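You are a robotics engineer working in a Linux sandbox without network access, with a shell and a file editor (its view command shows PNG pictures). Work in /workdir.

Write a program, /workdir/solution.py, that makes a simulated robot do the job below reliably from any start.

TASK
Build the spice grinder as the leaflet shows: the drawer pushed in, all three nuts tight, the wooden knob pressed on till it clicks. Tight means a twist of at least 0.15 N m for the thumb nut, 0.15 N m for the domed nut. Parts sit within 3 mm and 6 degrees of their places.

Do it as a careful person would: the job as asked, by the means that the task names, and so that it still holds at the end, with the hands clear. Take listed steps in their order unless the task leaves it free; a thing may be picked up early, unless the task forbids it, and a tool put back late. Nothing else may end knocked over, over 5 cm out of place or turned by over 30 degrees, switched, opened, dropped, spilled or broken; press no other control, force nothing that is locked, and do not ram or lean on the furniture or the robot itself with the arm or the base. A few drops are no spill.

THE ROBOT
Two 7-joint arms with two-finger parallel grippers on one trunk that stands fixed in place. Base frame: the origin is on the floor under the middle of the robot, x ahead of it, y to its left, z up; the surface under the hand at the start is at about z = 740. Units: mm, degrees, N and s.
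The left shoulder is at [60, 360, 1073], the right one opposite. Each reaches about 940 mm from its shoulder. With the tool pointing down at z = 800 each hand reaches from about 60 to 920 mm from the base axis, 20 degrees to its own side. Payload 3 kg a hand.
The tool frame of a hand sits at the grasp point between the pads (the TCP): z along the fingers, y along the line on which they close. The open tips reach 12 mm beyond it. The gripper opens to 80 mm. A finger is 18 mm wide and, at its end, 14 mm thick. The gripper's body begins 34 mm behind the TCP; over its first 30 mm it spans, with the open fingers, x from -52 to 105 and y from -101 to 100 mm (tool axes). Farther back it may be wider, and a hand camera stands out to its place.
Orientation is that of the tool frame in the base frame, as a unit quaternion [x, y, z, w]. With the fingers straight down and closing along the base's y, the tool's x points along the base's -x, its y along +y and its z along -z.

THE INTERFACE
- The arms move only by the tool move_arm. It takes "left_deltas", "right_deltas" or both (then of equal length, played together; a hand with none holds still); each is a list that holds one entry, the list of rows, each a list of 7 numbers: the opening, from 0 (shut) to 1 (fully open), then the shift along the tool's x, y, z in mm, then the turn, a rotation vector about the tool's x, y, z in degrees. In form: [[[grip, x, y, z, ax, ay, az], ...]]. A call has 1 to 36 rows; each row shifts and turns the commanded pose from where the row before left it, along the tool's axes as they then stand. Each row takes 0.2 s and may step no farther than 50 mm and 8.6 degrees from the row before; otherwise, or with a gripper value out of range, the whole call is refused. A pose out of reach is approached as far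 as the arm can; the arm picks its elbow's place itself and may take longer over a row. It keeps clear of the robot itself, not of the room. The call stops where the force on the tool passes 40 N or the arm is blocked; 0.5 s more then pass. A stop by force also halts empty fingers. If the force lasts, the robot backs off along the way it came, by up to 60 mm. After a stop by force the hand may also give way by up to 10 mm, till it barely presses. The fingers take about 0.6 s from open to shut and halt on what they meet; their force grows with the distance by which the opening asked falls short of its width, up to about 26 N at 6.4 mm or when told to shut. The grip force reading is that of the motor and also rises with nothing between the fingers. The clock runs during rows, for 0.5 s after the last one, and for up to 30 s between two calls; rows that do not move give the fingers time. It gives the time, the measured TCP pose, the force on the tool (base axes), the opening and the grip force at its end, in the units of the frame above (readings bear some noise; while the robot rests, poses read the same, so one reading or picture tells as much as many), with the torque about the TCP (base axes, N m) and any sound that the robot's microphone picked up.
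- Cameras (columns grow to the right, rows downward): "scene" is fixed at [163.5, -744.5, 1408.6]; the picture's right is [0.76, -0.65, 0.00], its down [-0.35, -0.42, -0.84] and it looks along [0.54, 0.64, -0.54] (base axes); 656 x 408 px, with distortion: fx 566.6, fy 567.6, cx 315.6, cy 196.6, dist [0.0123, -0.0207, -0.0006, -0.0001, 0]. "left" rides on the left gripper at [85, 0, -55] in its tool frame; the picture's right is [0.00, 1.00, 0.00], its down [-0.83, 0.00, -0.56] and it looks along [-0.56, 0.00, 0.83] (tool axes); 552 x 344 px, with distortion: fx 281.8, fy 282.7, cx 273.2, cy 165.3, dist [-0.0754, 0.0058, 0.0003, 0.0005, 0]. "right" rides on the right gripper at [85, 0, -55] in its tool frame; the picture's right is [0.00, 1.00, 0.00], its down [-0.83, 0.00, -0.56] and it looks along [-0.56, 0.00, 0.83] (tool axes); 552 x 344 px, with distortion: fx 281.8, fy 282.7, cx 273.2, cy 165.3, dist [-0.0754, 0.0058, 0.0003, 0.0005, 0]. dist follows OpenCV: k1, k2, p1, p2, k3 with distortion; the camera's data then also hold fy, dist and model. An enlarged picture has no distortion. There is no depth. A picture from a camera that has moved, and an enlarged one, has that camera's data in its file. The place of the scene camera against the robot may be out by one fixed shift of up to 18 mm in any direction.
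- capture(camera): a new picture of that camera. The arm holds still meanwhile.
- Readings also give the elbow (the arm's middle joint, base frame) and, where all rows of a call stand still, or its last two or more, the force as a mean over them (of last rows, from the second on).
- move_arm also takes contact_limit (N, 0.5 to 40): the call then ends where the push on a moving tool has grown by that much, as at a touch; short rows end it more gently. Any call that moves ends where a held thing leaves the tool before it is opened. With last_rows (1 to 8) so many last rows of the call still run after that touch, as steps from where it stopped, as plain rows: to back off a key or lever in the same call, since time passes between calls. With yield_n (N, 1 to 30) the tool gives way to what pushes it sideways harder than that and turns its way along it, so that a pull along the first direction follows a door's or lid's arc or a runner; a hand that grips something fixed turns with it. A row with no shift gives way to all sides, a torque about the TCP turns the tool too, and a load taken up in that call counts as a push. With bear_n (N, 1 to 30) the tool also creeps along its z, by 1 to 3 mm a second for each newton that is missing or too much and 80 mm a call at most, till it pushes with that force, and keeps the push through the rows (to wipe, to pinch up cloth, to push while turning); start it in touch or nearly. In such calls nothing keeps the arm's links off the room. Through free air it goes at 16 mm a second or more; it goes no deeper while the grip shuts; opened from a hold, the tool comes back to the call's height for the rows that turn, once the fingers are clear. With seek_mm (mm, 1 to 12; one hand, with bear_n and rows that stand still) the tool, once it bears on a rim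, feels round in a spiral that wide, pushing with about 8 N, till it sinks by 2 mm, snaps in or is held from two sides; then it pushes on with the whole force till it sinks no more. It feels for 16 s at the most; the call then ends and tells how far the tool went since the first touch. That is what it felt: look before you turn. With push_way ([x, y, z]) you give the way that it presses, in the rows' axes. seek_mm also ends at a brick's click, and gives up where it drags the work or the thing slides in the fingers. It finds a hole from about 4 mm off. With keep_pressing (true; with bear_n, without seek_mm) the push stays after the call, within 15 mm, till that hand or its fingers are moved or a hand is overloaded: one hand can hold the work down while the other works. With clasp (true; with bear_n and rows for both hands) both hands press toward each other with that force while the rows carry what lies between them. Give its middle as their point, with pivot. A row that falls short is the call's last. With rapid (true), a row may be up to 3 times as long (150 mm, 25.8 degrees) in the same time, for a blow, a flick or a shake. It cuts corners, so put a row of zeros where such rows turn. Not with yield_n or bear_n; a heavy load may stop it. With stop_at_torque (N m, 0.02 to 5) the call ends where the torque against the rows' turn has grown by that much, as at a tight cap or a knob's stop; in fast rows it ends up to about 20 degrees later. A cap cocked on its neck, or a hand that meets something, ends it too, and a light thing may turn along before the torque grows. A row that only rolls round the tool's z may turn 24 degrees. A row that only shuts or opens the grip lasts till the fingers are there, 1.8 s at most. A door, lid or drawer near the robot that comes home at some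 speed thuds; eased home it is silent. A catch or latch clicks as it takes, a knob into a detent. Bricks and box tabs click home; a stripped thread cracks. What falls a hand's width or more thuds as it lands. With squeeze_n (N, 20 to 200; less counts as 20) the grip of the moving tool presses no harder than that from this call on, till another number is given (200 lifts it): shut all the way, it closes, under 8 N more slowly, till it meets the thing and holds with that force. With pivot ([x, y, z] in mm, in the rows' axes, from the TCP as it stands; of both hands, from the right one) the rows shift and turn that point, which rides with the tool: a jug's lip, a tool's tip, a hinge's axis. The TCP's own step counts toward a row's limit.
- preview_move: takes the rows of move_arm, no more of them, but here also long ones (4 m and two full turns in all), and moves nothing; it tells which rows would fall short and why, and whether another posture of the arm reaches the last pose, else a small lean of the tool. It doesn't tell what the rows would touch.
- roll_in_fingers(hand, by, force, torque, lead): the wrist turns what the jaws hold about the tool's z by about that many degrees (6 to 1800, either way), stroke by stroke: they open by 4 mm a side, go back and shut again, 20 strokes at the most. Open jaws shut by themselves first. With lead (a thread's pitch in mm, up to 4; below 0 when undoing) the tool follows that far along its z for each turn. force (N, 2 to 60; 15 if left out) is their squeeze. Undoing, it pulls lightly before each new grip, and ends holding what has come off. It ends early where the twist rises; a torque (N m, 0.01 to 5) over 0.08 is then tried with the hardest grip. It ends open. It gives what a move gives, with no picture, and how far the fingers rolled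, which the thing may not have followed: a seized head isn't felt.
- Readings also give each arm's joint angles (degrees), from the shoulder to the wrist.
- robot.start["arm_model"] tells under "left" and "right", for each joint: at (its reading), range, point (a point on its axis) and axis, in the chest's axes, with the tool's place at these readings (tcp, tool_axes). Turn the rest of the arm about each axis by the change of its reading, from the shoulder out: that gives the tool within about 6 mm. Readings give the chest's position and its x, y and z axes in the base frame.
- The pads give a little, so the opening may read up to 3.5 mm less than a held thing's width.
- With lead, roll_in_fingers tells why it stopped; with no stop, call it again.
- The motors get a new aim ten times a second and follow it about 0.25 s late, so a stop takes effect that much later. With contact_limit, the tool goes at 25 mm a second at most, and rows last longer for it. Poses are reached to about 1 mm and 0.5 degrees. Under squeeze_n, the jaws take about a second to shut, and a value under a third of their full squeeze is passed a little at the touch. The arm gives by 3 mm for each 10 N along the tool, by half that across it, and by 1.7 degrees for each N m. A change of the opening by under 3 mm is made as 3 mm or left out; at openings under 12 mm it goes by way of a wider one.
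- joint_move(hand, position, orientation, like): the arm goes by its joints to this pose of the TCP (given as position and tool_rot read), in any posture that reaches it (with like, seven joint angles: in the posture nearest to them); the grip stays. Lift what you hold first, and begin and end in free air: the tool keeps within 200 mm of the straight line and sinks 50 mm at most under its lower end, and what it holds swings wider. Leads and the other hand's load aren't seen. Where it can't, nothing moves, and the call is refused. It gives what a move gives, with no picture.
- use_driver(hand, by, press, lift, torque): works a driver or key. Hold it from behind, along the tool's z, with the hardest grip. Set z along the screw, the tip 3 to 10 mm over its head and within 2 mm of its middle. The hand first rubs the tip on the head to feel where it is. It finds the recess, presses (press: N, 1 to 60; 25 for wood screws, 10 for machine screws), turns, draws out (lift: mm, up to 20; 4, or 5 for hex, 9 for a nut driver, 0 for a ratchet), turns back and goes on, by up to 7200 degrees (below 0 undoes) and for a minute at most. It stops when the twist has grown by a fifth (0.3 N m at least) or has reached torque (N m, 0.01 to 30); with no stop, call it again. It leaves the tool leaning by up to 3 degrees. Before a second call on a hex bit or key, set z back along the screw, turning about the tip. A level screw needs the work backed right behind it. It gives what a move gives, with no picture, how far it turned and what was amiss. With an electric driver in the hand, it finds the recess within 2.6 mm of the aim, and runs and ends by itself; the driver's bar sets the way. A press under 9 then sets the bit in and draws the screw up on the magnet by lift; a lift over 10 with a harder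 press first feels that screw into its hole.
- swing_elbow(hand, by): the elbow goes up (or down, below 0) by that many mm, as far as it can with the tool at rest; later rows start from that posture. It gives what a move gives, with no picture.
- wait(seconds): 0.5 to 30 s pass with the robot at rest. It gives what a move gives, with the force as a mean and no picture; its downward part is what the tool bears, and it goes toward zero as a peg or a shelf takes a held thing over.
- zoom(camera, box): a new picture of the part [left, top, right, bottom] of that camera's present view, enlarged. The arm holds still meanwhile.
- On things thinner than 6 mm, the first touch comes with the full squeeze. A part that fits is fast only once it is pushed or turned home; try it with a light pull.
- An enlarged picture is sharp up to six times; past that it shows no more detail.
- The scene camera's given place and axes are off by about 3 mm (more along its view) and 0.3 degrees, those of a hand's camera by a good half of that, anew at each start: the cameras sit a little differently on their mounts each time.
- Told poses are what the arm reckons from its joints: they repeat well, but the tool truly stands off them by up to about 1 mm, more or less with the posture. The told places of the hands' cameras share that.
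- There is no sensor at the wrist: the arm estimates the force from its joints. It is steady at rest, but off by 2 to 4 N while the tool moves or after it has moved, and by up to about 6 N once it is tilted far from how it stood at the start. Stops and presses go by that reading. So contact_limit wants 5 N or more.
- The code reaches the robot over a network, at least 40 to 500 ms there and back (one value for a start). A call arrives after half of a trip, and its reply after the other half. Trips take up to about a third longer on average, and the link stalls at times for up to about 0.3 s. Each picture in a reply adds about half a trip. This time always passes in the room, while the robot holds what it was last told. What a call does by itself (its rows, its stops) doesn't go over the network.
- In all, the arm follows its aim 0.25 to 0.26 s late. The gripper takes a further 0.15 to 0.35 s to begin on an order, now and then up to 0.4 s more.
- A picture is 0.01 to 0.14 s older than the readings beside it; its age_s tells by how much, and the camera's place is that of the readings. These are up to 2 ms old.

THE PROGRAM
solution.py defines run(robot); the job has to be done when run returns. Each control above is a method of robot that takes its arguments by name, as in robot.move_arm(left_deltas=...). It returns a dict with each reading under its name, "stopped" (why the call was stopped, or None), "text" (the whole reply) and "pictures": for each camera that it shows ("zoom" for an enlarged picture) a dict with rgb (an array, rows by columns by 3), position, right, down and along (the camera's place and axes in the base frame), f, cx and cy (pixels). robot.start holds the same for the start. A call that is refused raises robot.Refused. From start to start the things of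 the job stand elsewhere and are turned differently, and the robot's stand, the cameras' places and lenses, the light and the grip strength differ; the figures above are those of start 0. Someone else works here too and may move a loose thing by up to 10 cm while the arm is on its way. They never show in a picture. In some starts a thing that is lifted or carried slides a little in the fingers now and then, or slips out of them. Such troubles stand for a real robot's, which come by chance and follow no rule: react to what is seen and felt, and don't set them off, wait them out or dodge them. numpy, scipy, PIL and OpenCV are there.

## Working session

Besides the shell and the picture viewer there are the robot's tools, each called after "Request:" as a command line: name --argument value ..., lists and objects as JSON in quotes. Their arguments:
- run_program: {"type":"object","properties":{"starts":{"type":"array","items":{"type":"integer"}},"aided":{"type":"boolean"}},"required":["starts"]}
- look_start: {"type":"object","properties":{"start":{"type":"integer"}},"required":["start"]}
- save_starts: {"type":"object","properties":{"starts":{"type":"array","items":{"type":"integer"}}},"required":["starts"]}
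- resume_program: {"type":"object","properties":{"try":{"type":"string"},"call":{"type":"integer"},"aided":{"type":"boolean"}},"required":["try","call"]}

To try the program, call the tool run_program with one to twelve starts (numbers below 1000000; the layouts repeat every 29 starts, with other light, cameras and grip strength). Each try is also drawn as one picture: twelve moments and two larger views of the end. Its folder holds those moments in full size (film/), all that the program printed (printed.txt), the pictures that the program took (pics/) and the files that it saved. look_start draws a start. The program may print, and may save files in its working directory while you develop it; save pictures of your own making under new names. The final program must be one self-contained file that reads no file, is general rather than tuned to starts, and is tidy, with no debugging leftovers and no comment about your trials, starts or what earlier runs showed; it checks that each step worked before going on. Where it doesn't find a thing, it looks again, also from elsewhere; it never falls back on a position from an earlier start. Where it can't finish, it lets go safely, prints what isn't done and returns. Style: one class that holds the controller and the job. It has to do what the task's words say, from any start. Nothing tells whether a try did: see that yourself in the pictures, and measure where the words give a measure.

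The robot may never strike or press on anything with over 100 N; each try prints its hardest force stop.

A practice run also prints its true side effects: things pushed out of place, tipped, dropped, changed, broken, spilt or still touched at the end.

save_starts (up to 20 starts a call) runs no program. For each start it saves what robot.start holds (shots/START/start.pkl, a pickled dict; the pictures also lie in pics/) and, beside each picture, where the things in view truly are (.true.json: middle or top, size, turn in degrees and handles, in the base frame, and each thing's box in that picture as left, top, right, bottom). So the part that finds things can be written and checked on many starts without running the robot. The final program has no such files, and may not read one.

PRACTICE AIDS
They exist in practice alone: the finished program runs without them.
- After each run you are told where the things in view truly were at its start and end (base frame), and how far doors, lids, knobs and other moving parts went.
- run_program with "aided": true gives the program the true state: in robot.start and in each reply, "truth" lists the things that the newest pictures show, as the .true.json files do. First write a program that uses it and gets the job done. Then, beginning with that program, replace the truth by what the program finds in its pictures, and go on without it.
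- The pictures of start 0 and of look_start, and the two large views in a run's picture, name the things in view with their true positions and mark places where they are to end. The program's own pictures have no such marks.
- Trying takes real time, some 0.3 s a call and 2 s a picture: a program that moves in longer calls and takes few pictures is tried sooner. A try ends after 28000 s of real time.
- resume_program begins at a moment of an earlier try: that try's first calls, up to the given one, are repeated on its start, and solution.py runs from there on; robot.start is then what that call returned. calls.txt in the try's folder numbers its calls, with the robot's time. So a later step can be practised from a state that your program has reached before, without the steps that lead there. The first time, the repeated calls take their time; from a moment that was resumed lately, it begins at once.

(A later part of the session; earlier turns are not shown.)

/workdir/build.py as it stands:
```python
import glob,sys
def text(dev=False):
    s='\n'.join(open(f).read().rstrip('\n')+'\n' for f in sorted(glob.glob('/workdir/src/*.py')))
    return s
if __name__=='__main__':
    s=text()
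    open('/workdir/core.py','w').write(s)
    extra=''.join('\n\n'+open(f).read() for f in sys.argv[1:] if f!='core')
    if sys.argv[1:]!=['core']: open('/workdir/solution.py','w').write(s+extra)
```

```bash
cd /workdir && cat src/60_robot.py
```

```text
# ---------------------------------------------------------------- the robot and the job

CAMERA_MOUNT = shift(85, 0, -55) @ turn(y=-34.21) @ turn(z=90)
STANDBY = {"left": shift(450, 520, 1160) @ DOWN, "right": shift(450, -520, 1160) @ DOWN}
# Rounds of looks over the table: x, lean, y of the left hand, y of the right hand.
SURVEYS = (
    ((480, 20, 380, -60), (690, 0, 380, -60), (690, 0, 120, -330), (480, 20, 120, -330)),
    ((420, 15, 20, -450), (740, 10, 220, -250), (740, 10, 480, -150), (420, 15, 480, 20)),
)
SEARCH_ORDER = ("leaflet", "case", "drawer", "hopper", "bridge", "rest", "crank", "ring", "knob",
                "collar", "bushing", "first thumb nut", "second thumb nut", "domed nut", "shaft")
# In the case's frame: room to work round it, to slide it, and to bring the drawer.
CASE_ROOM = block(None, 110, 102, (-5, 300))
SLIDING_ROOM = block(None, 88, 80, (-5, 300))
DRAWER_ROOM = (block(None, (-58, 80), (-222, 0), (11, 300)),
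               block(None, (-115, 160), (-290, 0), (70, 300)))
# The fingers that stop the crank straddle its far end; that hand lies below the other one.
CRANK_FORK = shift(THROW + 1, 0, -3) @ turn(z=180) @ DOWN @ turn(y=-75)
UNDER_CRANK = list(itertools.product((66, 77, 88, 99), (-8, 8), range(-135, 0, 12)))
HIGH = TABLE_Z + 235
FARTHEST = 980
SURROUNDINGS = list(itertools.product((-18, 18), (-18, 18), (-25, 8)))
# The way of the drawer's leading corner into the case: shifts from its seat, and the drawer's turn.
DRAWER_ENTRY = ((-3, -110, 2, 5), (-3, -102, 2, 5), (-3, -100, 0, 5), (-3, -94, 0, 5),
                (1.6, -94, 0, 5), (1.6, -94, 0, 2.5), (1.6, -94, 0, 0), (0.5, -86, 0, 0))
PECKS = ((0, 0), (1.5, 0), (-1.5, 0), (0, 1.3), (0, -1.3), (3, 0), (-3, 0))


class GrinderBuilder:
    """Drives both arms and builds the grinder. A step that fails raises RuntimeError."""

    def __init__(self, robot):
        self.robot = robot
        self.reading = dict(robot.start)
        self.arms = {hand: arm_model(robot.start, hand) for hand in HANDS}
        self.opening = dict.fromkeys(HANDS, 80.0)
        self.lens = {}
        self.camera_fix = {}
        self.table_colour = {}
        self.loose = {}
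        self.fitted = {}
        self.load = None
        self.clicked = False
        self.flats = 0.0
        self.wanted = None
        self.approach = None
        self.mishaps = []

    # ------------------------------------------------------------ moving

    def call(self, control, **arguments):
        reply = getattr(self.robot, control)(**arguments)
        self.reading.update(reply)
        self.clicked |= bool(re.search("heard:.*(snap|click)", reply["text"]))
        return reply

    def tool(self, hand):
        pose = shift(*self.reading[hand + "_position"])
        pose[:3, :3] = Rotation.from_quat(self.reading[hand + "_tool_rot"]).as_matrix()
        return pose

    def gap(self, hand):
        return self.reading[hand + "_finger_gap"]

    def rows(self, hand, poses):
        steps = [inv(a) @ b for a, b in zip([self.tool(hand)] + poses, poses)]
        return [[self.opening[hand] / 80, *map(float, step[:3, 3]), *map(float, rotation_of(step))]
                for step in steps]

    def follow(self, hand, poses, **options):
        """Move through poses; tells whether the hand got there without a stop."""
        while poses:
            poses = between(self.tool(hand), poses[0], 48)[:-1] + poses
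            chunk, poses = poses[:36], poses[36:]
            reply = self.call("move_arm", **{hand + "_deltas": [self.rows(hand, chunk)]}, **options)
            if self.carried(hand) and not self.opening[hand]:
                self.check_grip(reply["stopped"])
            allowed = 4 if "out of reach" in reply["text"] else np.inf if options else 12
            if reply["stopped"] or norm((self.tool(hand) - chunk[-1])[:3, 3]) > allowed:
                return False
        return True

    def move(self, hand, pose, step=40.0, **options):
        return self.follow(hand, between(self.tool(hand), pose, step), **options)

    def stay(self, hand, rows=1, **options):
        return self.follow(hand, [self.tool(hand)] * rows, **options)

    def set_opening(self, hand, opening):
        self.opening[hand] = float(opening)
        self.stay(hand)

    def settle(self, hand, pose):
        """Repeat a short move until the measured pose is the one asked for."""
        for _ in range(4):
            error = inv(self.tool(hand)) @ pose
            if max(norm(error[:2, 3]), abs(error[2, 3]) / 2, norm(rotation_of(error))) < 0.55:
                break
            if not self.move(hand, pose):
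                raise RuntimeError(f"the {hand} hand does not get where it should")

    def withdraw(self, hand, distance):
        self.move(hand, self.tool(hand) @ shift(z=-distance), step=15)

    # ------------------------------------------------------------ where things are

    def pose_of(self, name):
        if self.load and self.load["name"] == name:
            return self.tool(self.load["hand"]) @ inv(self.load["grasp"])
        return self.pose_of("case") @ self.fitted[name] if name in self.fitted else self.loose[name]

    def names(self, *without):
        return [name for name in [*self.loose, *self.fitted] if name not in without]

    def body(self, name):
        """A thing's solids in its own frame; the case's include what has been fitted to it."""
        parts = self.fitted.items() if name == "case" else ()
        return SOLIDS[name] + [s for part, pose in parts for s in placed(SOLIDS[part], pose)]

    def solids(self, *without):
        return [s for name in self.names(*without) for s in placed(SOLIDS[name], self.pose_of(name))]

    def points(self, *without):
        """Points to keep clear of. No hand gets under the fitted crank, as hands come from above."""
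        points = [carry(self.pose_of(name), cloud(name)) for name in self.names(*without)]
        if "crank" in self.fitted and "crank" not in without:
            points.append(carry(self.pose_of("crank"), UNDER_CRANK))
        return np.vstack(points)

    def obstacles(self):
        return self.points(self.load and self.load["name"]) if self.loose else np.zeros((0, 3))

    def carried(self, hand):
        """The solids of what a hand holds, in its tool frame."""
        if self.load and self.load["hand"] == hand:
            return placed(SOLIDS[self.load["name"]], inv(self.load["grasp"]))
        return []

    # ------------------------------------------------------------ paths

    def courses(self, hand, goal, floor, margin):
        """Ways over the table to above the goal, the best first. A load is kept low."""
        start, load = self.tool(hand), self.carried(hand)
        solids = PALM + finger_solids(self.gap(hand) if load else 80)
        shape = np.vstack([surface_points(s, 14) for s in solids] + [surface_points(s, 6) for s in load])
        heights = height_map(self.obstacles(), margin)
        first, last = at_height(start, 0), at_height(goal, 0)
        vias = [[(560, np.clip((start[1, 3] + goal[1, 3]) / 2, -350, 350), 0)], []]
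        if load:
            vias += [[carry(turn(z=angle), (radius, 0, 0)) + place[:3, 3]] for angle in range(0, 360, 45)
                     for radius, place in ((150, last), (170, (first + last) / 2))]
        else:
            floor = max(floor, min(start[2, 3], goal[2, 3]))
        options = []
        for via, long_way in itertools.product(vias, (False, True)):
            poses = [first] + between(first, last, 20 if load else 30, long_way, via)
            needed = np.maximum(clear_heights(heights, shape, poses), floor)
            needed = ndimage.maximum_filter1d(needed, 3)
            needed = ndimage.grey_closing(needed, 5) if load else np.minimum(
                np.maximum.accumulate(needed), np.maximum.accumulate(needed[::-1])[::-1])
            risk = len(poses) + (needed - needed.min()).sum() / 30 + 99 * long_way
            if load:
                places = np.array(poses)[:, :3, 3]
                over_case = np.abs(carry(inv(self.loose["case"]), places)[:, :2]).max(axis=1) < 75
                near_edge = (places[:, 0] < 390) | (np.abs(places[:, 1]) > 480)
                risk += 6 * np.count_nonzero(over_case | near_edge)
            options.append((risk, [at_height(pose, z) for pose, z in zip(poses, needed)]))
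        return [course for _, course in sorted(options, key=lambda option: option[0])]

    def route(self, hand, goal, floor):
        """A path up, across and down to the goal that is in reach and clear of things."""
        start, load, points = self.tool(hand), self.carried(hand), self.obstacles()
        closing = PALM + finger_solids(self.gap(hand) if load else self.opening[hand])
        for margin in (14, 4):
            for extra, course in itertools.product((0, 40, 90), self.courses(hand, goal, floor, margin)):
                stops = [raised(pose, extra) for pose in course]
                stops[0] = at_height(start, max(start[2, 3], stops[0][2, 3]))
                stops[-1] = at_height(goal, max(goal[2, 3], stops[-1][2, 3]))
                legs = [between(a, b, 25 if load else 45) for a, b in zip([start] + stops, stops + [goal])
                        if not np.allclose(a, b, atol=0.01)]
                path = [pose for leg in legs for pose in leg] or [goal]
                joints, room = solve_arm(self.arms[hand], path)
                away = [norm(pose[:2, 3] - start[:2, 3]) > 1 for pose in path[:-1]] + [True]
                if (room[away].min() > 1 and np.abs(np.diff(joints, axis=0)).max(initial=0) < 60
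                        and forearm_clearance(self.arms[hand], joints[away], points).min() > 0
                        and clearances(closing, between(stops[-1], goal, 15), points).min() > 1):
                    return path
        raise RuntimeError(f"there is no free path for the {hand} hand")

    def travel(self, hand, goal, floor=HIGH):
        if not self.follow(hand, self.route(hand, goal, floor)):
            raise RuntimeError(f"the {hand} hand was stopped on its way")

    def contorted(self, hand):
        """Whether an arm has drifted far from the posture that the plans reckon with."""
        joints = solve_arm(self.arms[hand], [self.tool(hand)])[0]
        elbow = arm_posture(self.arms[hand], joints)[2][3, 0]
        return (norm(elbow - self.reading[hand + "_elbow"]) > 110
                or np.abs(joints[0] - self.reading[hand + "_joint angles"]).max() > 80)

    def stand_by(self, *hands):
        """Take hands out of the way, and give their arms their easy posture back."""
        for hand in hands:
            pose = STANDBY[hand]
            if norm(self.tool(hand)[:3, 3] - pose[:3, 3]) > 20:
                self.travel(hand, pose)
            if self.contorted(hand):
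                self.straighten(hand)

    def escape(self, hand):
        """Bring back a hand that has no ordinary way left: up and in, then by its joints."""
        for inward in (0, 40, 80):
            tool = self.tool(hand)
            if tool[2, 3] < HIGH + 60:
                home = (self.arms[hand]["point"][0] - tool[:3, 3]) * (1, 1, 0)
                self.move(hand, shift(*inward * home / norm(home)) @ at_height(tool, HIGH + 90), step=20)
        place, points = self.tool(hand)[:3, 3], self.obstacles()
        near = points[norm(points[:, :2] - place[:2], axis=1) < 300]
        if place[2] > min(HIGH + 30, near[:, 2].max(initial=TABLE_Z + 40) + 90):
            self.straighten(hand)

    def straighten(self, hand):
        pose = STANDBY[hand]
        self.call("joint_move", hand=hand, position=pose[:3, 3].tolist(),
                  orientation=Rotation.from_matrix(pose[:3, :3]).as_quat().tolist(),
                  like=solve_arm(self.arms[hand], [pose])[0][0].tolist())

    def make_way(self, hand, *idle):
        """Get ready to work with one hand."""
        self.stand_by(*[other for other in idle if other != hand])
        if self.contorted(hand):
            self.stand_by(hand)

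    def strain(self, hand, poses, opening, points, twist=0):
        """How awkward each tool pose is to get into along the tool; infinite where it can't be."""
        poses, fingers, costs = np.array(poses), finger_solids(opening), np.full(len(poses), np.inf)
        good = np.flatnonzero((lowest(fingers, poses) > 0.8) & (lowest(PALM, poses) > 3.5))
        if len(good):
            changes = [np.eye(4), shift(z=-45)] + [turn(z=twist * k / 2) for k in (-2, -1, 1, 2) if twist]
            joints, room = solve_arm(self.arms[hand], np.vstack([poses[good] @ change for change in changes]))
            room = room.reshape(-1, len(good)).min(axis=0)
            good, joints, room = good[room > 4], joints[:len(good)][room > 4], room[room > 4]
        if len(good):
            poses = poses[good]
            bulk = np.min([clearances(swept(PALM, 45), poses, points), lowest(PALM, poses),
                           forearm_clearance(self.arms[hand], joints, points)], axis=0)
            tips = clearances(swept(fingers, 45), poses, points)
            cost = (np.maximum(0, 15 - bulk) ** 2 / 12 + np.maximum(0, 8 - tips) ** 2 / 6
                    + np.maximum(0, 25 - room) / 3 + [abs(heading_of(p)) / 90 for p in poses])
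            for failed in [pose for owner, pose in self.mishaps if owner == hand]:
                apart = norm((poses - failed)[:, :3] @ ((50, 0), (0, 0), (0, -50), (1, 1)), axis=(1, 2))
                cost += np.maximum(0, 15 - apart / 3)
            costs[good] = np.where((bulk > 3.5) & (tips > 1.0), cost, np.inf)
        return costs

    def takers(self, name, ways):
        """The (cost, hand, hold) in which a part can be taken, roughly from the easiest on."""
        pose, points = self.pose_of(name), self.points(name)
        step = 2 if is_tipped(pose) else 4
        for level in sorted({way["cost"] // step for way in ways}):
            options = []
            for hand, side in zip(HANDS, (pose[1, 3], -pose[1, 3])):
                for opening in {way["opening"] for way in ways} if side > -190 else ():
                    alike = [w for w in ways if (w["opening"], w["cost"] // step) == (opening, level)]
                    costs = self.strain(hand, [pose @ w["taken"] for w in alike], opening, points) if alike else ()
                    options += [(cost + way["cost"] - min(side, 100) / 40, hand, way)
                                for cost, way in zip(costs, alike) if cost < np.inf]
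            yield level * step, sorted(options, key=lambda option: option[0])[:16]

    def plan(self, name, goals, purpose):
        """The best hand, hold and goal for taking a part to one of the goals, or None."""
        if not goals or self.covered(name):
            return None
        pose, points = self.pose_of(name), self.points(name)
        known, twist = {}, 50 * ((name, purpose) == ("crank", "fit"))
        changes = [np.eye(4)] + [shift(x=85)] * ((name, purpose) == ("drawer", "fit"))
        best, choice, least = np.inf, None, min(extra for _, extra in goals)
        for level, options in self.takers(name, holds(name, pose, purpose)):
            for cost, hand, way in options:
                if cost + least + 1 >= best:
                    break
                targets = [goal @ way["grasp"] for goal, _ in goals]
                drops = np.clip(1.5 - lowest(finger_solids(0), targets), 0, 6) * is_tipped(pose)
                targets = [raised(target, drop) for target, drop in zip(targets, drops)]
                keys = [(hand, *np.round(target[:3], 2).flat) for target in targets]
                fresh = [k for k, key in enumerate(keys) if key not in known]
                if fresh:
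                    costs = sum(self.strain(hand, [targets[k] @ change for k in fresh],
                                            way["width"] + 9, points, twist) for change in changes)
                    known.update(zip([keys[k] for k in fresh], costs))
                for (goal, extra), key, target, drop in zip(goals, keys, targets, drops):
                    swing = abs(wrap(heading_of(target) - heading_of(pose @ way["taken"])))
                    total = cost + extra + known[key] + swing / 120 + drop
                    if total < best:
                        best, choice = total, (hand, way, goal)
            if best < level + least + 6:
                break
        return choice

    # ------------------------------------------------------------ seeing

    def view_of(self, hand, picture):
        camera = shift(*picture["position"])
        axes = np.transpose([picture["right"], picture["down"], picture["along"]])
        camera[:3, :3] = Rotation.from_matrix(axes).as_matrix()
        tool = self.tool(hand)
        return dict(rgb=np.ascontiguousarray(picture["rgb"], np.uint8), told=inv(tool) @ camera,
                    camera=tool @ self.camera_fix.get(hand, CAMERA_MOUNT), tool=tool, hand=hand,
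                    fx=picture["f"], fy=picture.get("fy", picture["f"]), cx=picture["cx"],
                    cy=picture["cy"], dist=picture.get("dist", [0.0] * 5),
                    table=self.table_colour.get(hand),
                    hands=placed(finger_solids(self.gap(hand)), tool))

    def look(self, hand, around=None):
        """A view from a hand's camera; enlarged round some points, if they are given."""
        if around is None:
            self.lens[hand] = self.call("capture", camera=hand)["pictures"][hand]
            return self.view_of(hand, self.lens[hand])
        whole = self.view_of(hand, self.lens[hand])
        size = np.array(whole["rgb"].shape[1::-1])
        pixels = np.clip(project(whole, around)[0], 0, size)
        half = size / 2 * np.clip(((np.ptp(pixels, axis=0) + 36) / size).max(), 1 / 5, 1)
        middle = np.clip((pixels.min(axis=0) + pixels.max(axis=0)) / 2, half, size - half)
        box = [int(value) for value in (*(middle - half), *(middle + half))]
        return self.view_of(hand, self.call("zoom", camera=hand, box=box)["pictures"]["zoom"])

    def look_at(self, hand, name):
        return self.look(hand, carry(self.pose_of(name), cloud(name)))

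    def calibrate(self, views):
        """Find how each camera truly sits, from the open fingers in its views."""
        for hand in HANDS:
            own = [view for view in views if view["hand"] == hand]
            in_tool = [dict(view, camera=CAMERA_MOUNT, hands=[]) for view in own]
            offset, found = fit_pose(OPEN_PADS, np.eye(4), in_tool, [], (3, 3, 3, 0.01, 0.01, 0.01), 9)
            if found < 0.4:
                raise RuntimeError(f"the {hand} camera does not show its fingers")
            self.camera_fix[hand], self.table_colour[hand] = inv(offset) @ CAMERA_MOUNT, table_colour(own)
            for view in own:
                view.update(camera=view["tool"] @ self.camera_fix[hand], table=self.table_colour[hand])

    def sweep(self, stations):
        """Views of the table from both hands."""
        views = []
        for number, (x, lean, *sides) in enumerate(stations):
            goals = {hand: shift(x, y, 1020) @ DOWN @ turn(y=lean) for hand, y in zip(HANDS, sides)}
            if number == 0:
                for hand in sorted(HANDS, key=lambda h: -abs(goals[h][1, 3])):
                    self.travel(hand, goals[hand], floor=1020)
            else:
                rows = {hand: self.rows(hand, between(self.tool(hand), goals[hand])) for hand in HANDS}
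                count = max(map(len, rows.values())) + 1
                self.call("move_arm", **{
                    hand + "_deltas": [own + [own[0][:1] + [0.0] * 6] * (count - len(own))]
                    for hand, own in rows.items()})
            for hand in HANDS:
                views.append(self.look(hand))
                views[-1]["hands"] += placed(self.carried(hand), self.tool(hand))
        return views

    def match(self, name, pose, views, known):
        """A thing's pose refined from a guess, and how well the views bear it out."""
        solids, spread = self.body(name), (3, 3, 1, 0.5, 0.5, 10 if is_tipped(pose) else 4)
        if name == "crank":
            spread = (3, 3, 3, 3, 3, 4)
        pose, edges = fit_pose(solids, pose, views, known, spread, 8)
        colours = colour_share(solids, pose, views, known)
        return grounded(name, pose), (2 * edges + colours) * (min(edges, colours) > 0.27)

    def search(self, name, views, known, wall, ways):
        """Poses in separate places on the table where a thing seems to lie, the likeliest first."""
        allowed = GRID[..., 0] < (wall - 70 if name == "leaflet" else min(wall - 20, FARTHEST))
        layer, options, poses = layer_maker(views, known), [], []
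        for lie, yaws in ways:
            for score, guess in candidates(layer, self.body(name), lie, yaws, allowed, 3):
                pose, likeness = self.match(name, guess, views, known) if score > 0.27 else (None, 0)
                options += [(score + likeness, pose)] if likeness else []
        for _, pose in sorted(options, key=lambda option: -option[0]):
            if all(norm((pose - other)[:2, 3]) > 40 for other in poses):
                poses.append(pose)
        return poses[:3]

    def inspect(self, name):
        """Look closely from two sides at a part that may lie any way; tells whether it is there."""
        points = carry(self.loose[name], cloud(name))
        middle = (points.min(axis=0) + points.max(axis=0)) / 2
        hand, others, views = HANDS[int(middle[1] < 0)], self.solids(name), []
        poses = [shift(*middle[:2], HIGH) @ turn(z=heading) @ DOWN @ shift(x=ahead)
                 for heading in range(-60, 61, 30) for ahead in (40, 150)]
        poses = [pose for pose, room in zip(poses, solve_arm(self.arms[hand], poses)[1])
                 if room > 8 and not hidden(middle[None], (pose @ CAMERA_MOUNT)[:3, 3], others)[0]]
        if not poses:
            return True
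        self.make_way(hand, *HANDS)
        for pose in (poses[0], poses[-1]):
            self.travel(hand, pose)
            views.append(self.look(hand, middle + (points - middle) * (1 + 40 / np.ptp(points, axis=0).max())))
        pose = self.likeliest_lie(name, views, middle) if is_round(name) else self.loose[name]
        for spread in ((3, 3, 1, 1, 1, 4), (1, 1, 2, 5, 5, 2)):
            pose = fit_pose(SOLIDS[name], pose, views, others, spread, 8)[0]
        self.loose[name] = grounded(name, pose)
        return any(self.measure(name, [view], (2, 2, 1, 1, 1, 2), 6) is not None for view in views)

    def review(self, name):
        """Make sure how a part lies; if it is gone from its place, search for it."""
        if not self.inspect(name):
            del self.loose[name]
            self.survey()

    def likeliest_lie(self, name, views, middle):
        """Try every way in which a round part may lie near a place, against each view by itself."""
        solids, others, options = SOLIDS[name], self.solids(name), []
        layer, near = layer_maker(views, others), norm(GRID - middle[:2], axis=-1) < 30
        for lie, yaw in [(lie, yaw) for lie, yaws in lies(name) for yaw in yaws]:
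            (_, pose), tally = candidates(layer, solids, lie, [yaw], near, 1)[0], 0.0
            for view in views:
                pose = fit_pose(solids, pose, [view], others, (3, 3, 0.5, 1, 1, 8), 8)[0]
                tally += edge_tally(placed(solids, pose), view, others)
            options.append((tally, pose))
        return max(options, key=lambda option: option[0])[1]

    def survey(self):
        """Find everything that lies on the table, from further places where need be."""
        missing = [name for name in SEARCH_ORDER if name not in self.fitted
                   and not (self.load and self.load["name"] == name)]
        views, known = [], []
        for stations in SURVEYS:
            any_way = bool(self.loose)
            views += self.sweep(stations)
            if len(self.camera_fix) < len(HANDS):
                self.calibrate(views)
            wall = wall_distance(views)
            for name in [name for name in missing if name in self.loose]:
                guess = grounded(name, self.loose[name])
                pose, likeness = self.match(name, guess, views, self.solids(name, *self.fitted))
                if likeness:
                    self.loose[name] = pose
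                    known += placed(self.body(name), pose)
                    missing.remove(name)
            for name in list(missing):
                for pose in self.search(name, views, known, wall, lies(name)[:None if any_way else 1]):
                    self.loose[name] = self.facing(pose, views) if name == "case" else pose
                    if not (any_way and name in SEATS) or self.inspect(name):
                        known += placed(self.body(name), self.loose[name])
                        missing.remove(name)
                        break
                    del self.loose[name]
            if not missing:
                break
        if "crank" in self.fitted:
            self.find_crank(views)
        if missing and missing == [name for name in SEATS if name not in self.fitted][:1] != ["drawer"]:
            self.search_seat(missing[0])
        elif missing:
            raise RuntimeError("not found: " + ", ".join(missing))

    def facing(self, case, views):
        """The case's pose, turned so that its opening is on the side where it shows dark."""
        if "drawer" in self.fitted:
            return case @ turn(z=180 * (case[:2, 0] @ self.loose["case"][:2, 0] < 0))
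        face = np.array([(x, -58.3, z) for x in range(-35, 36, 5) for z in range(20, 52, 5)])
        closed = [dict(solid, holes=()) for solid in placed(SOLIDS["case"], case)]
        for stations in (SURVEYS[1], None):
            darkness = [colour_votes(views, "black", points, closed).sum()
                        - colour_votes(views, "dark wood", points, closed).sum()
                        for points in (carry(case, face), carry(case @ turn(z=180), face))]
            if abs(darkness[0] - darkness[1]) > 0.4 * len(face) or stations is None:
                return case @ turn(z=180 * np.argmax(darkness))
            views = views + self.sweep(stations)

    def measure(self, name, views, spread, reach, guesses=(), axes=np.eye(4), least=0.33, enough=0.62):
        """The pose of a part near one of the guesses, or None if it is not seen.

        At least a share of its edges must be found; once enough are, further guesses are left untried.
        """
        others, pose, edges = self.solids(name), None, -1.0
        for guess in guesses or [self.pose_of(name)]:
            fit = fit_pose(SOLIDS[name], guess, views, others, spread, reach, axes)
            if fit[1] > edges + 0.02:
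                pose, edges = fit
            if edges > enough:
                break
        colours = colour_share(SOLIDS[name], pose, views, others)
        return pose if edges > least and edges + colours > least + 0.37 else None

    def relocate(self, name, view):
        """Measure a part on the table anew; it may lie flat or be propped up."""
        spread = (3, 3, 0.8, 0.3, 0.3, 5 if is_tipped(self.loose[name]) else 2)
        if name == "crank":
            spread = (3, 3, 2, 4, 4, 2)
        guesses = [shift(x, y) @ self.loose[name] for x, y in itertools.product((0, -8, 8), repeat=2)]
        pose = self.measure(name, [view], spread, 7, guesses, enough=0.5)
        if pose is None:
            raise RuntimeError(f"the {name} is not where it was")
        self.loose[name] = grounded(name, pose)

    def check_grip(self, stopped):
        self.load["stops"] += "passed its limit" in str(stopped)
        if "left the tool" in str(stopped) or self.gap(self.load["hand"]) < self.load["width"] / 2:
            name, self.load = self.load["name"], None
            if name != "case":
                del self.loose[name]
            raise RuntimeError(f"the {name} slipped out of the fingers")

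    def check_load(self):
        """Measure how the part lies in the fingers; tells whether it is still held well."""
        hand, name = self.load["hand"], self.load["name"]
        view, tool = self.look_at(hand, name), self.tool(hand)
        guesses = [tool @ shift(z=slide) @ inv(self.load["grasp"]) for slide in (0, 6, 12, -6)]
        pose = self.measure(name, [view], (2, 0.2, 2, 0.7, 4, 0.7), 7, guesses, tool, least=0.41)
        if pose is not None:
            self.load["grasp"] = inv(pose) @ tool
        return pose is not None and abs(self.gap(hand) - self.load["width"]) < 3
```

```bash
cd /workdir && export OMP_NUM_THREADS=1 && python build.py devhooks.py && python -c "import dv" && (timeout 550 python dry.py 0 1 2 3 4 5 6 7 8 9 > d1.txt 2>&1 & timeout 550 python dry.py 10 11 12 13 14 15 16 17 18 19 > d2.txt 2>&1; wait); cut -c1-200 d1.txt d2.txt
```

```text
0 OK 14s 269 domed nut:l[0, -10]>[440, -160] case:l>[680, 20]@-150 crank:r[0, 10]>[496, -260]@0 collar:r>[520, -100] knob:r[0, -20]>[440, -40]
1 OK 33s 290 domed nut:l>[440, -100] ring:l>[440, -240] case:l>[580, 20]@-105 bushing:l[0, 40]>[740, 140] knob:r>[476, -169]t80 knob:r[0, 50]>[480, -160]
2 OK 15s 270 domed nut:r>[500, -100] drawer:l[0, 20]>[461, 301]@-45 knob:r[0, -20]>[596, -149]t80 knob:r[0, -20]>[540, -120]
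3 OK 13s 262 case:r>[700, -20]@-150 ring:l[0, 10]>[640, 160] second nut:r[0, -10]>[480, 80] knob:r[0, 50]>[580, -300]
4 OK 9s 243 drawer:l>[481, 359]@-135 case:l[0, -20]>[680, 60]@-90 knob:r[0, 50]>[460, -200]
5 OK 12s 252 drawer:l>[741, 180]@-75 case:l>[560, 100]@-60 bridge:r[0, 10]>[520, -320]@180 knob:r[0, -20]>[600, -220]
6 OK 15s 274 collar:r>[500, -100] case:l>[560, 60]@-120 drawer:l[0, -20]>[441, -300]@-105 domed nut:r[0, -10]>[720, 0] knob:r[0, -20]>[660, -320]
7 OK 26s 309 bushing:l[0, -10]>[540, 0] domed nut:l[0, -10]>[460, 40] case:l>[680, 100]@15 drawer:l>[441, -120]@-105 shaft:l[0, -30]>[740, 280] first nut:r>[540, 220] crank:l[0, -10]>[484, 180]@180 kn
8 OK 13s 262 drawer:l>[441, 160]@-75 case:l>[620, 60]@-45 ring:l[0, -10]>[740, 380] domed nut:r[0, 40]>[660, -120] knob:r[0, -20]>[540, -180]
9 OK 11s 268 drawer:r>[521, -440]@-105 case:l[18, -10]>[620, 40]@-45 domed nut:r[0, -10]>[740, -140] knob:r[0, -20]>[460, -300]
10 OK 14s 269 case:r>[620, 0]@-45 drawer:l[0, 10]>[481, 220]@-75 ring:r[0, -10]>[440, -60] knob:r[0, -20]>[580, -280]
11 OK 16s 283 bushing:l[0, -10]>[460, -60] second nut:l>[480, 240] case:l>[620, 40]@-120 bridge:r[12, 0]>[740, -420]@180 domed nut:r[0, -10]>[520, -100] knob:r[0, -20]>[440, -180]
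12 OK 21s 279 drawer:r>[501, -361]@-135 case:l>[620, 40]@-135 ring:l[0, -20]>[740, 200] crank:r>[529, -269]@-45 knob:r[0, 20]>[498, -120]t80 knob:l[0, -20]>[440, -20]
13 OK 14s 249 case:r>[620, -40]@-165 ring:r[0, 50]>[520, 120] knob:r[0, -20]>[740, -180]
14 OK 10s 251 second nut:l>[480, -40] case:l>[680, 20]@-120 knob:r[0, -20]>[600, -180]
15 OK 25s 284 case:l>[700, 80]@-135 drawer:l[0, 10]>[481, 440]@-75 ring:l[0, -20]>[560, 220] bridge:r[12, 0]>[740, -340]@180 crank:l[0, 10]>[771, 351]@-135 knob:r[0, -20]>[680, -200]
16 OK 35s 264 case:l>[640, 80]@-150 ring:l[0, -10]>[740, 320] crank:r[-5, 40]>[644, -240]@180 knob:r>[638, -140]t80 knob:r[0, -20]>[580, -140]
17 OK 34s 277 collar:r[0, -10]>[460, 40] case:l>[700, 20]@-150 second nut:r>[440, 140] crank:l[-5, 40]>[709, 291]@-45 knob:r>[496, -69]t80 knob:l[0, -20]>[480, 0]
18 OK 11s 255 case:l>[580, 60]@-105 bushing:l[0, 40]>[740, 180] knob:r[0, -20]>[480, -140]
19 OK 12s 242 case:r>[640, 20]@-150 ring:r[0, 30]>[560, -180] knob:r[0, 50]>[580, -280]
```

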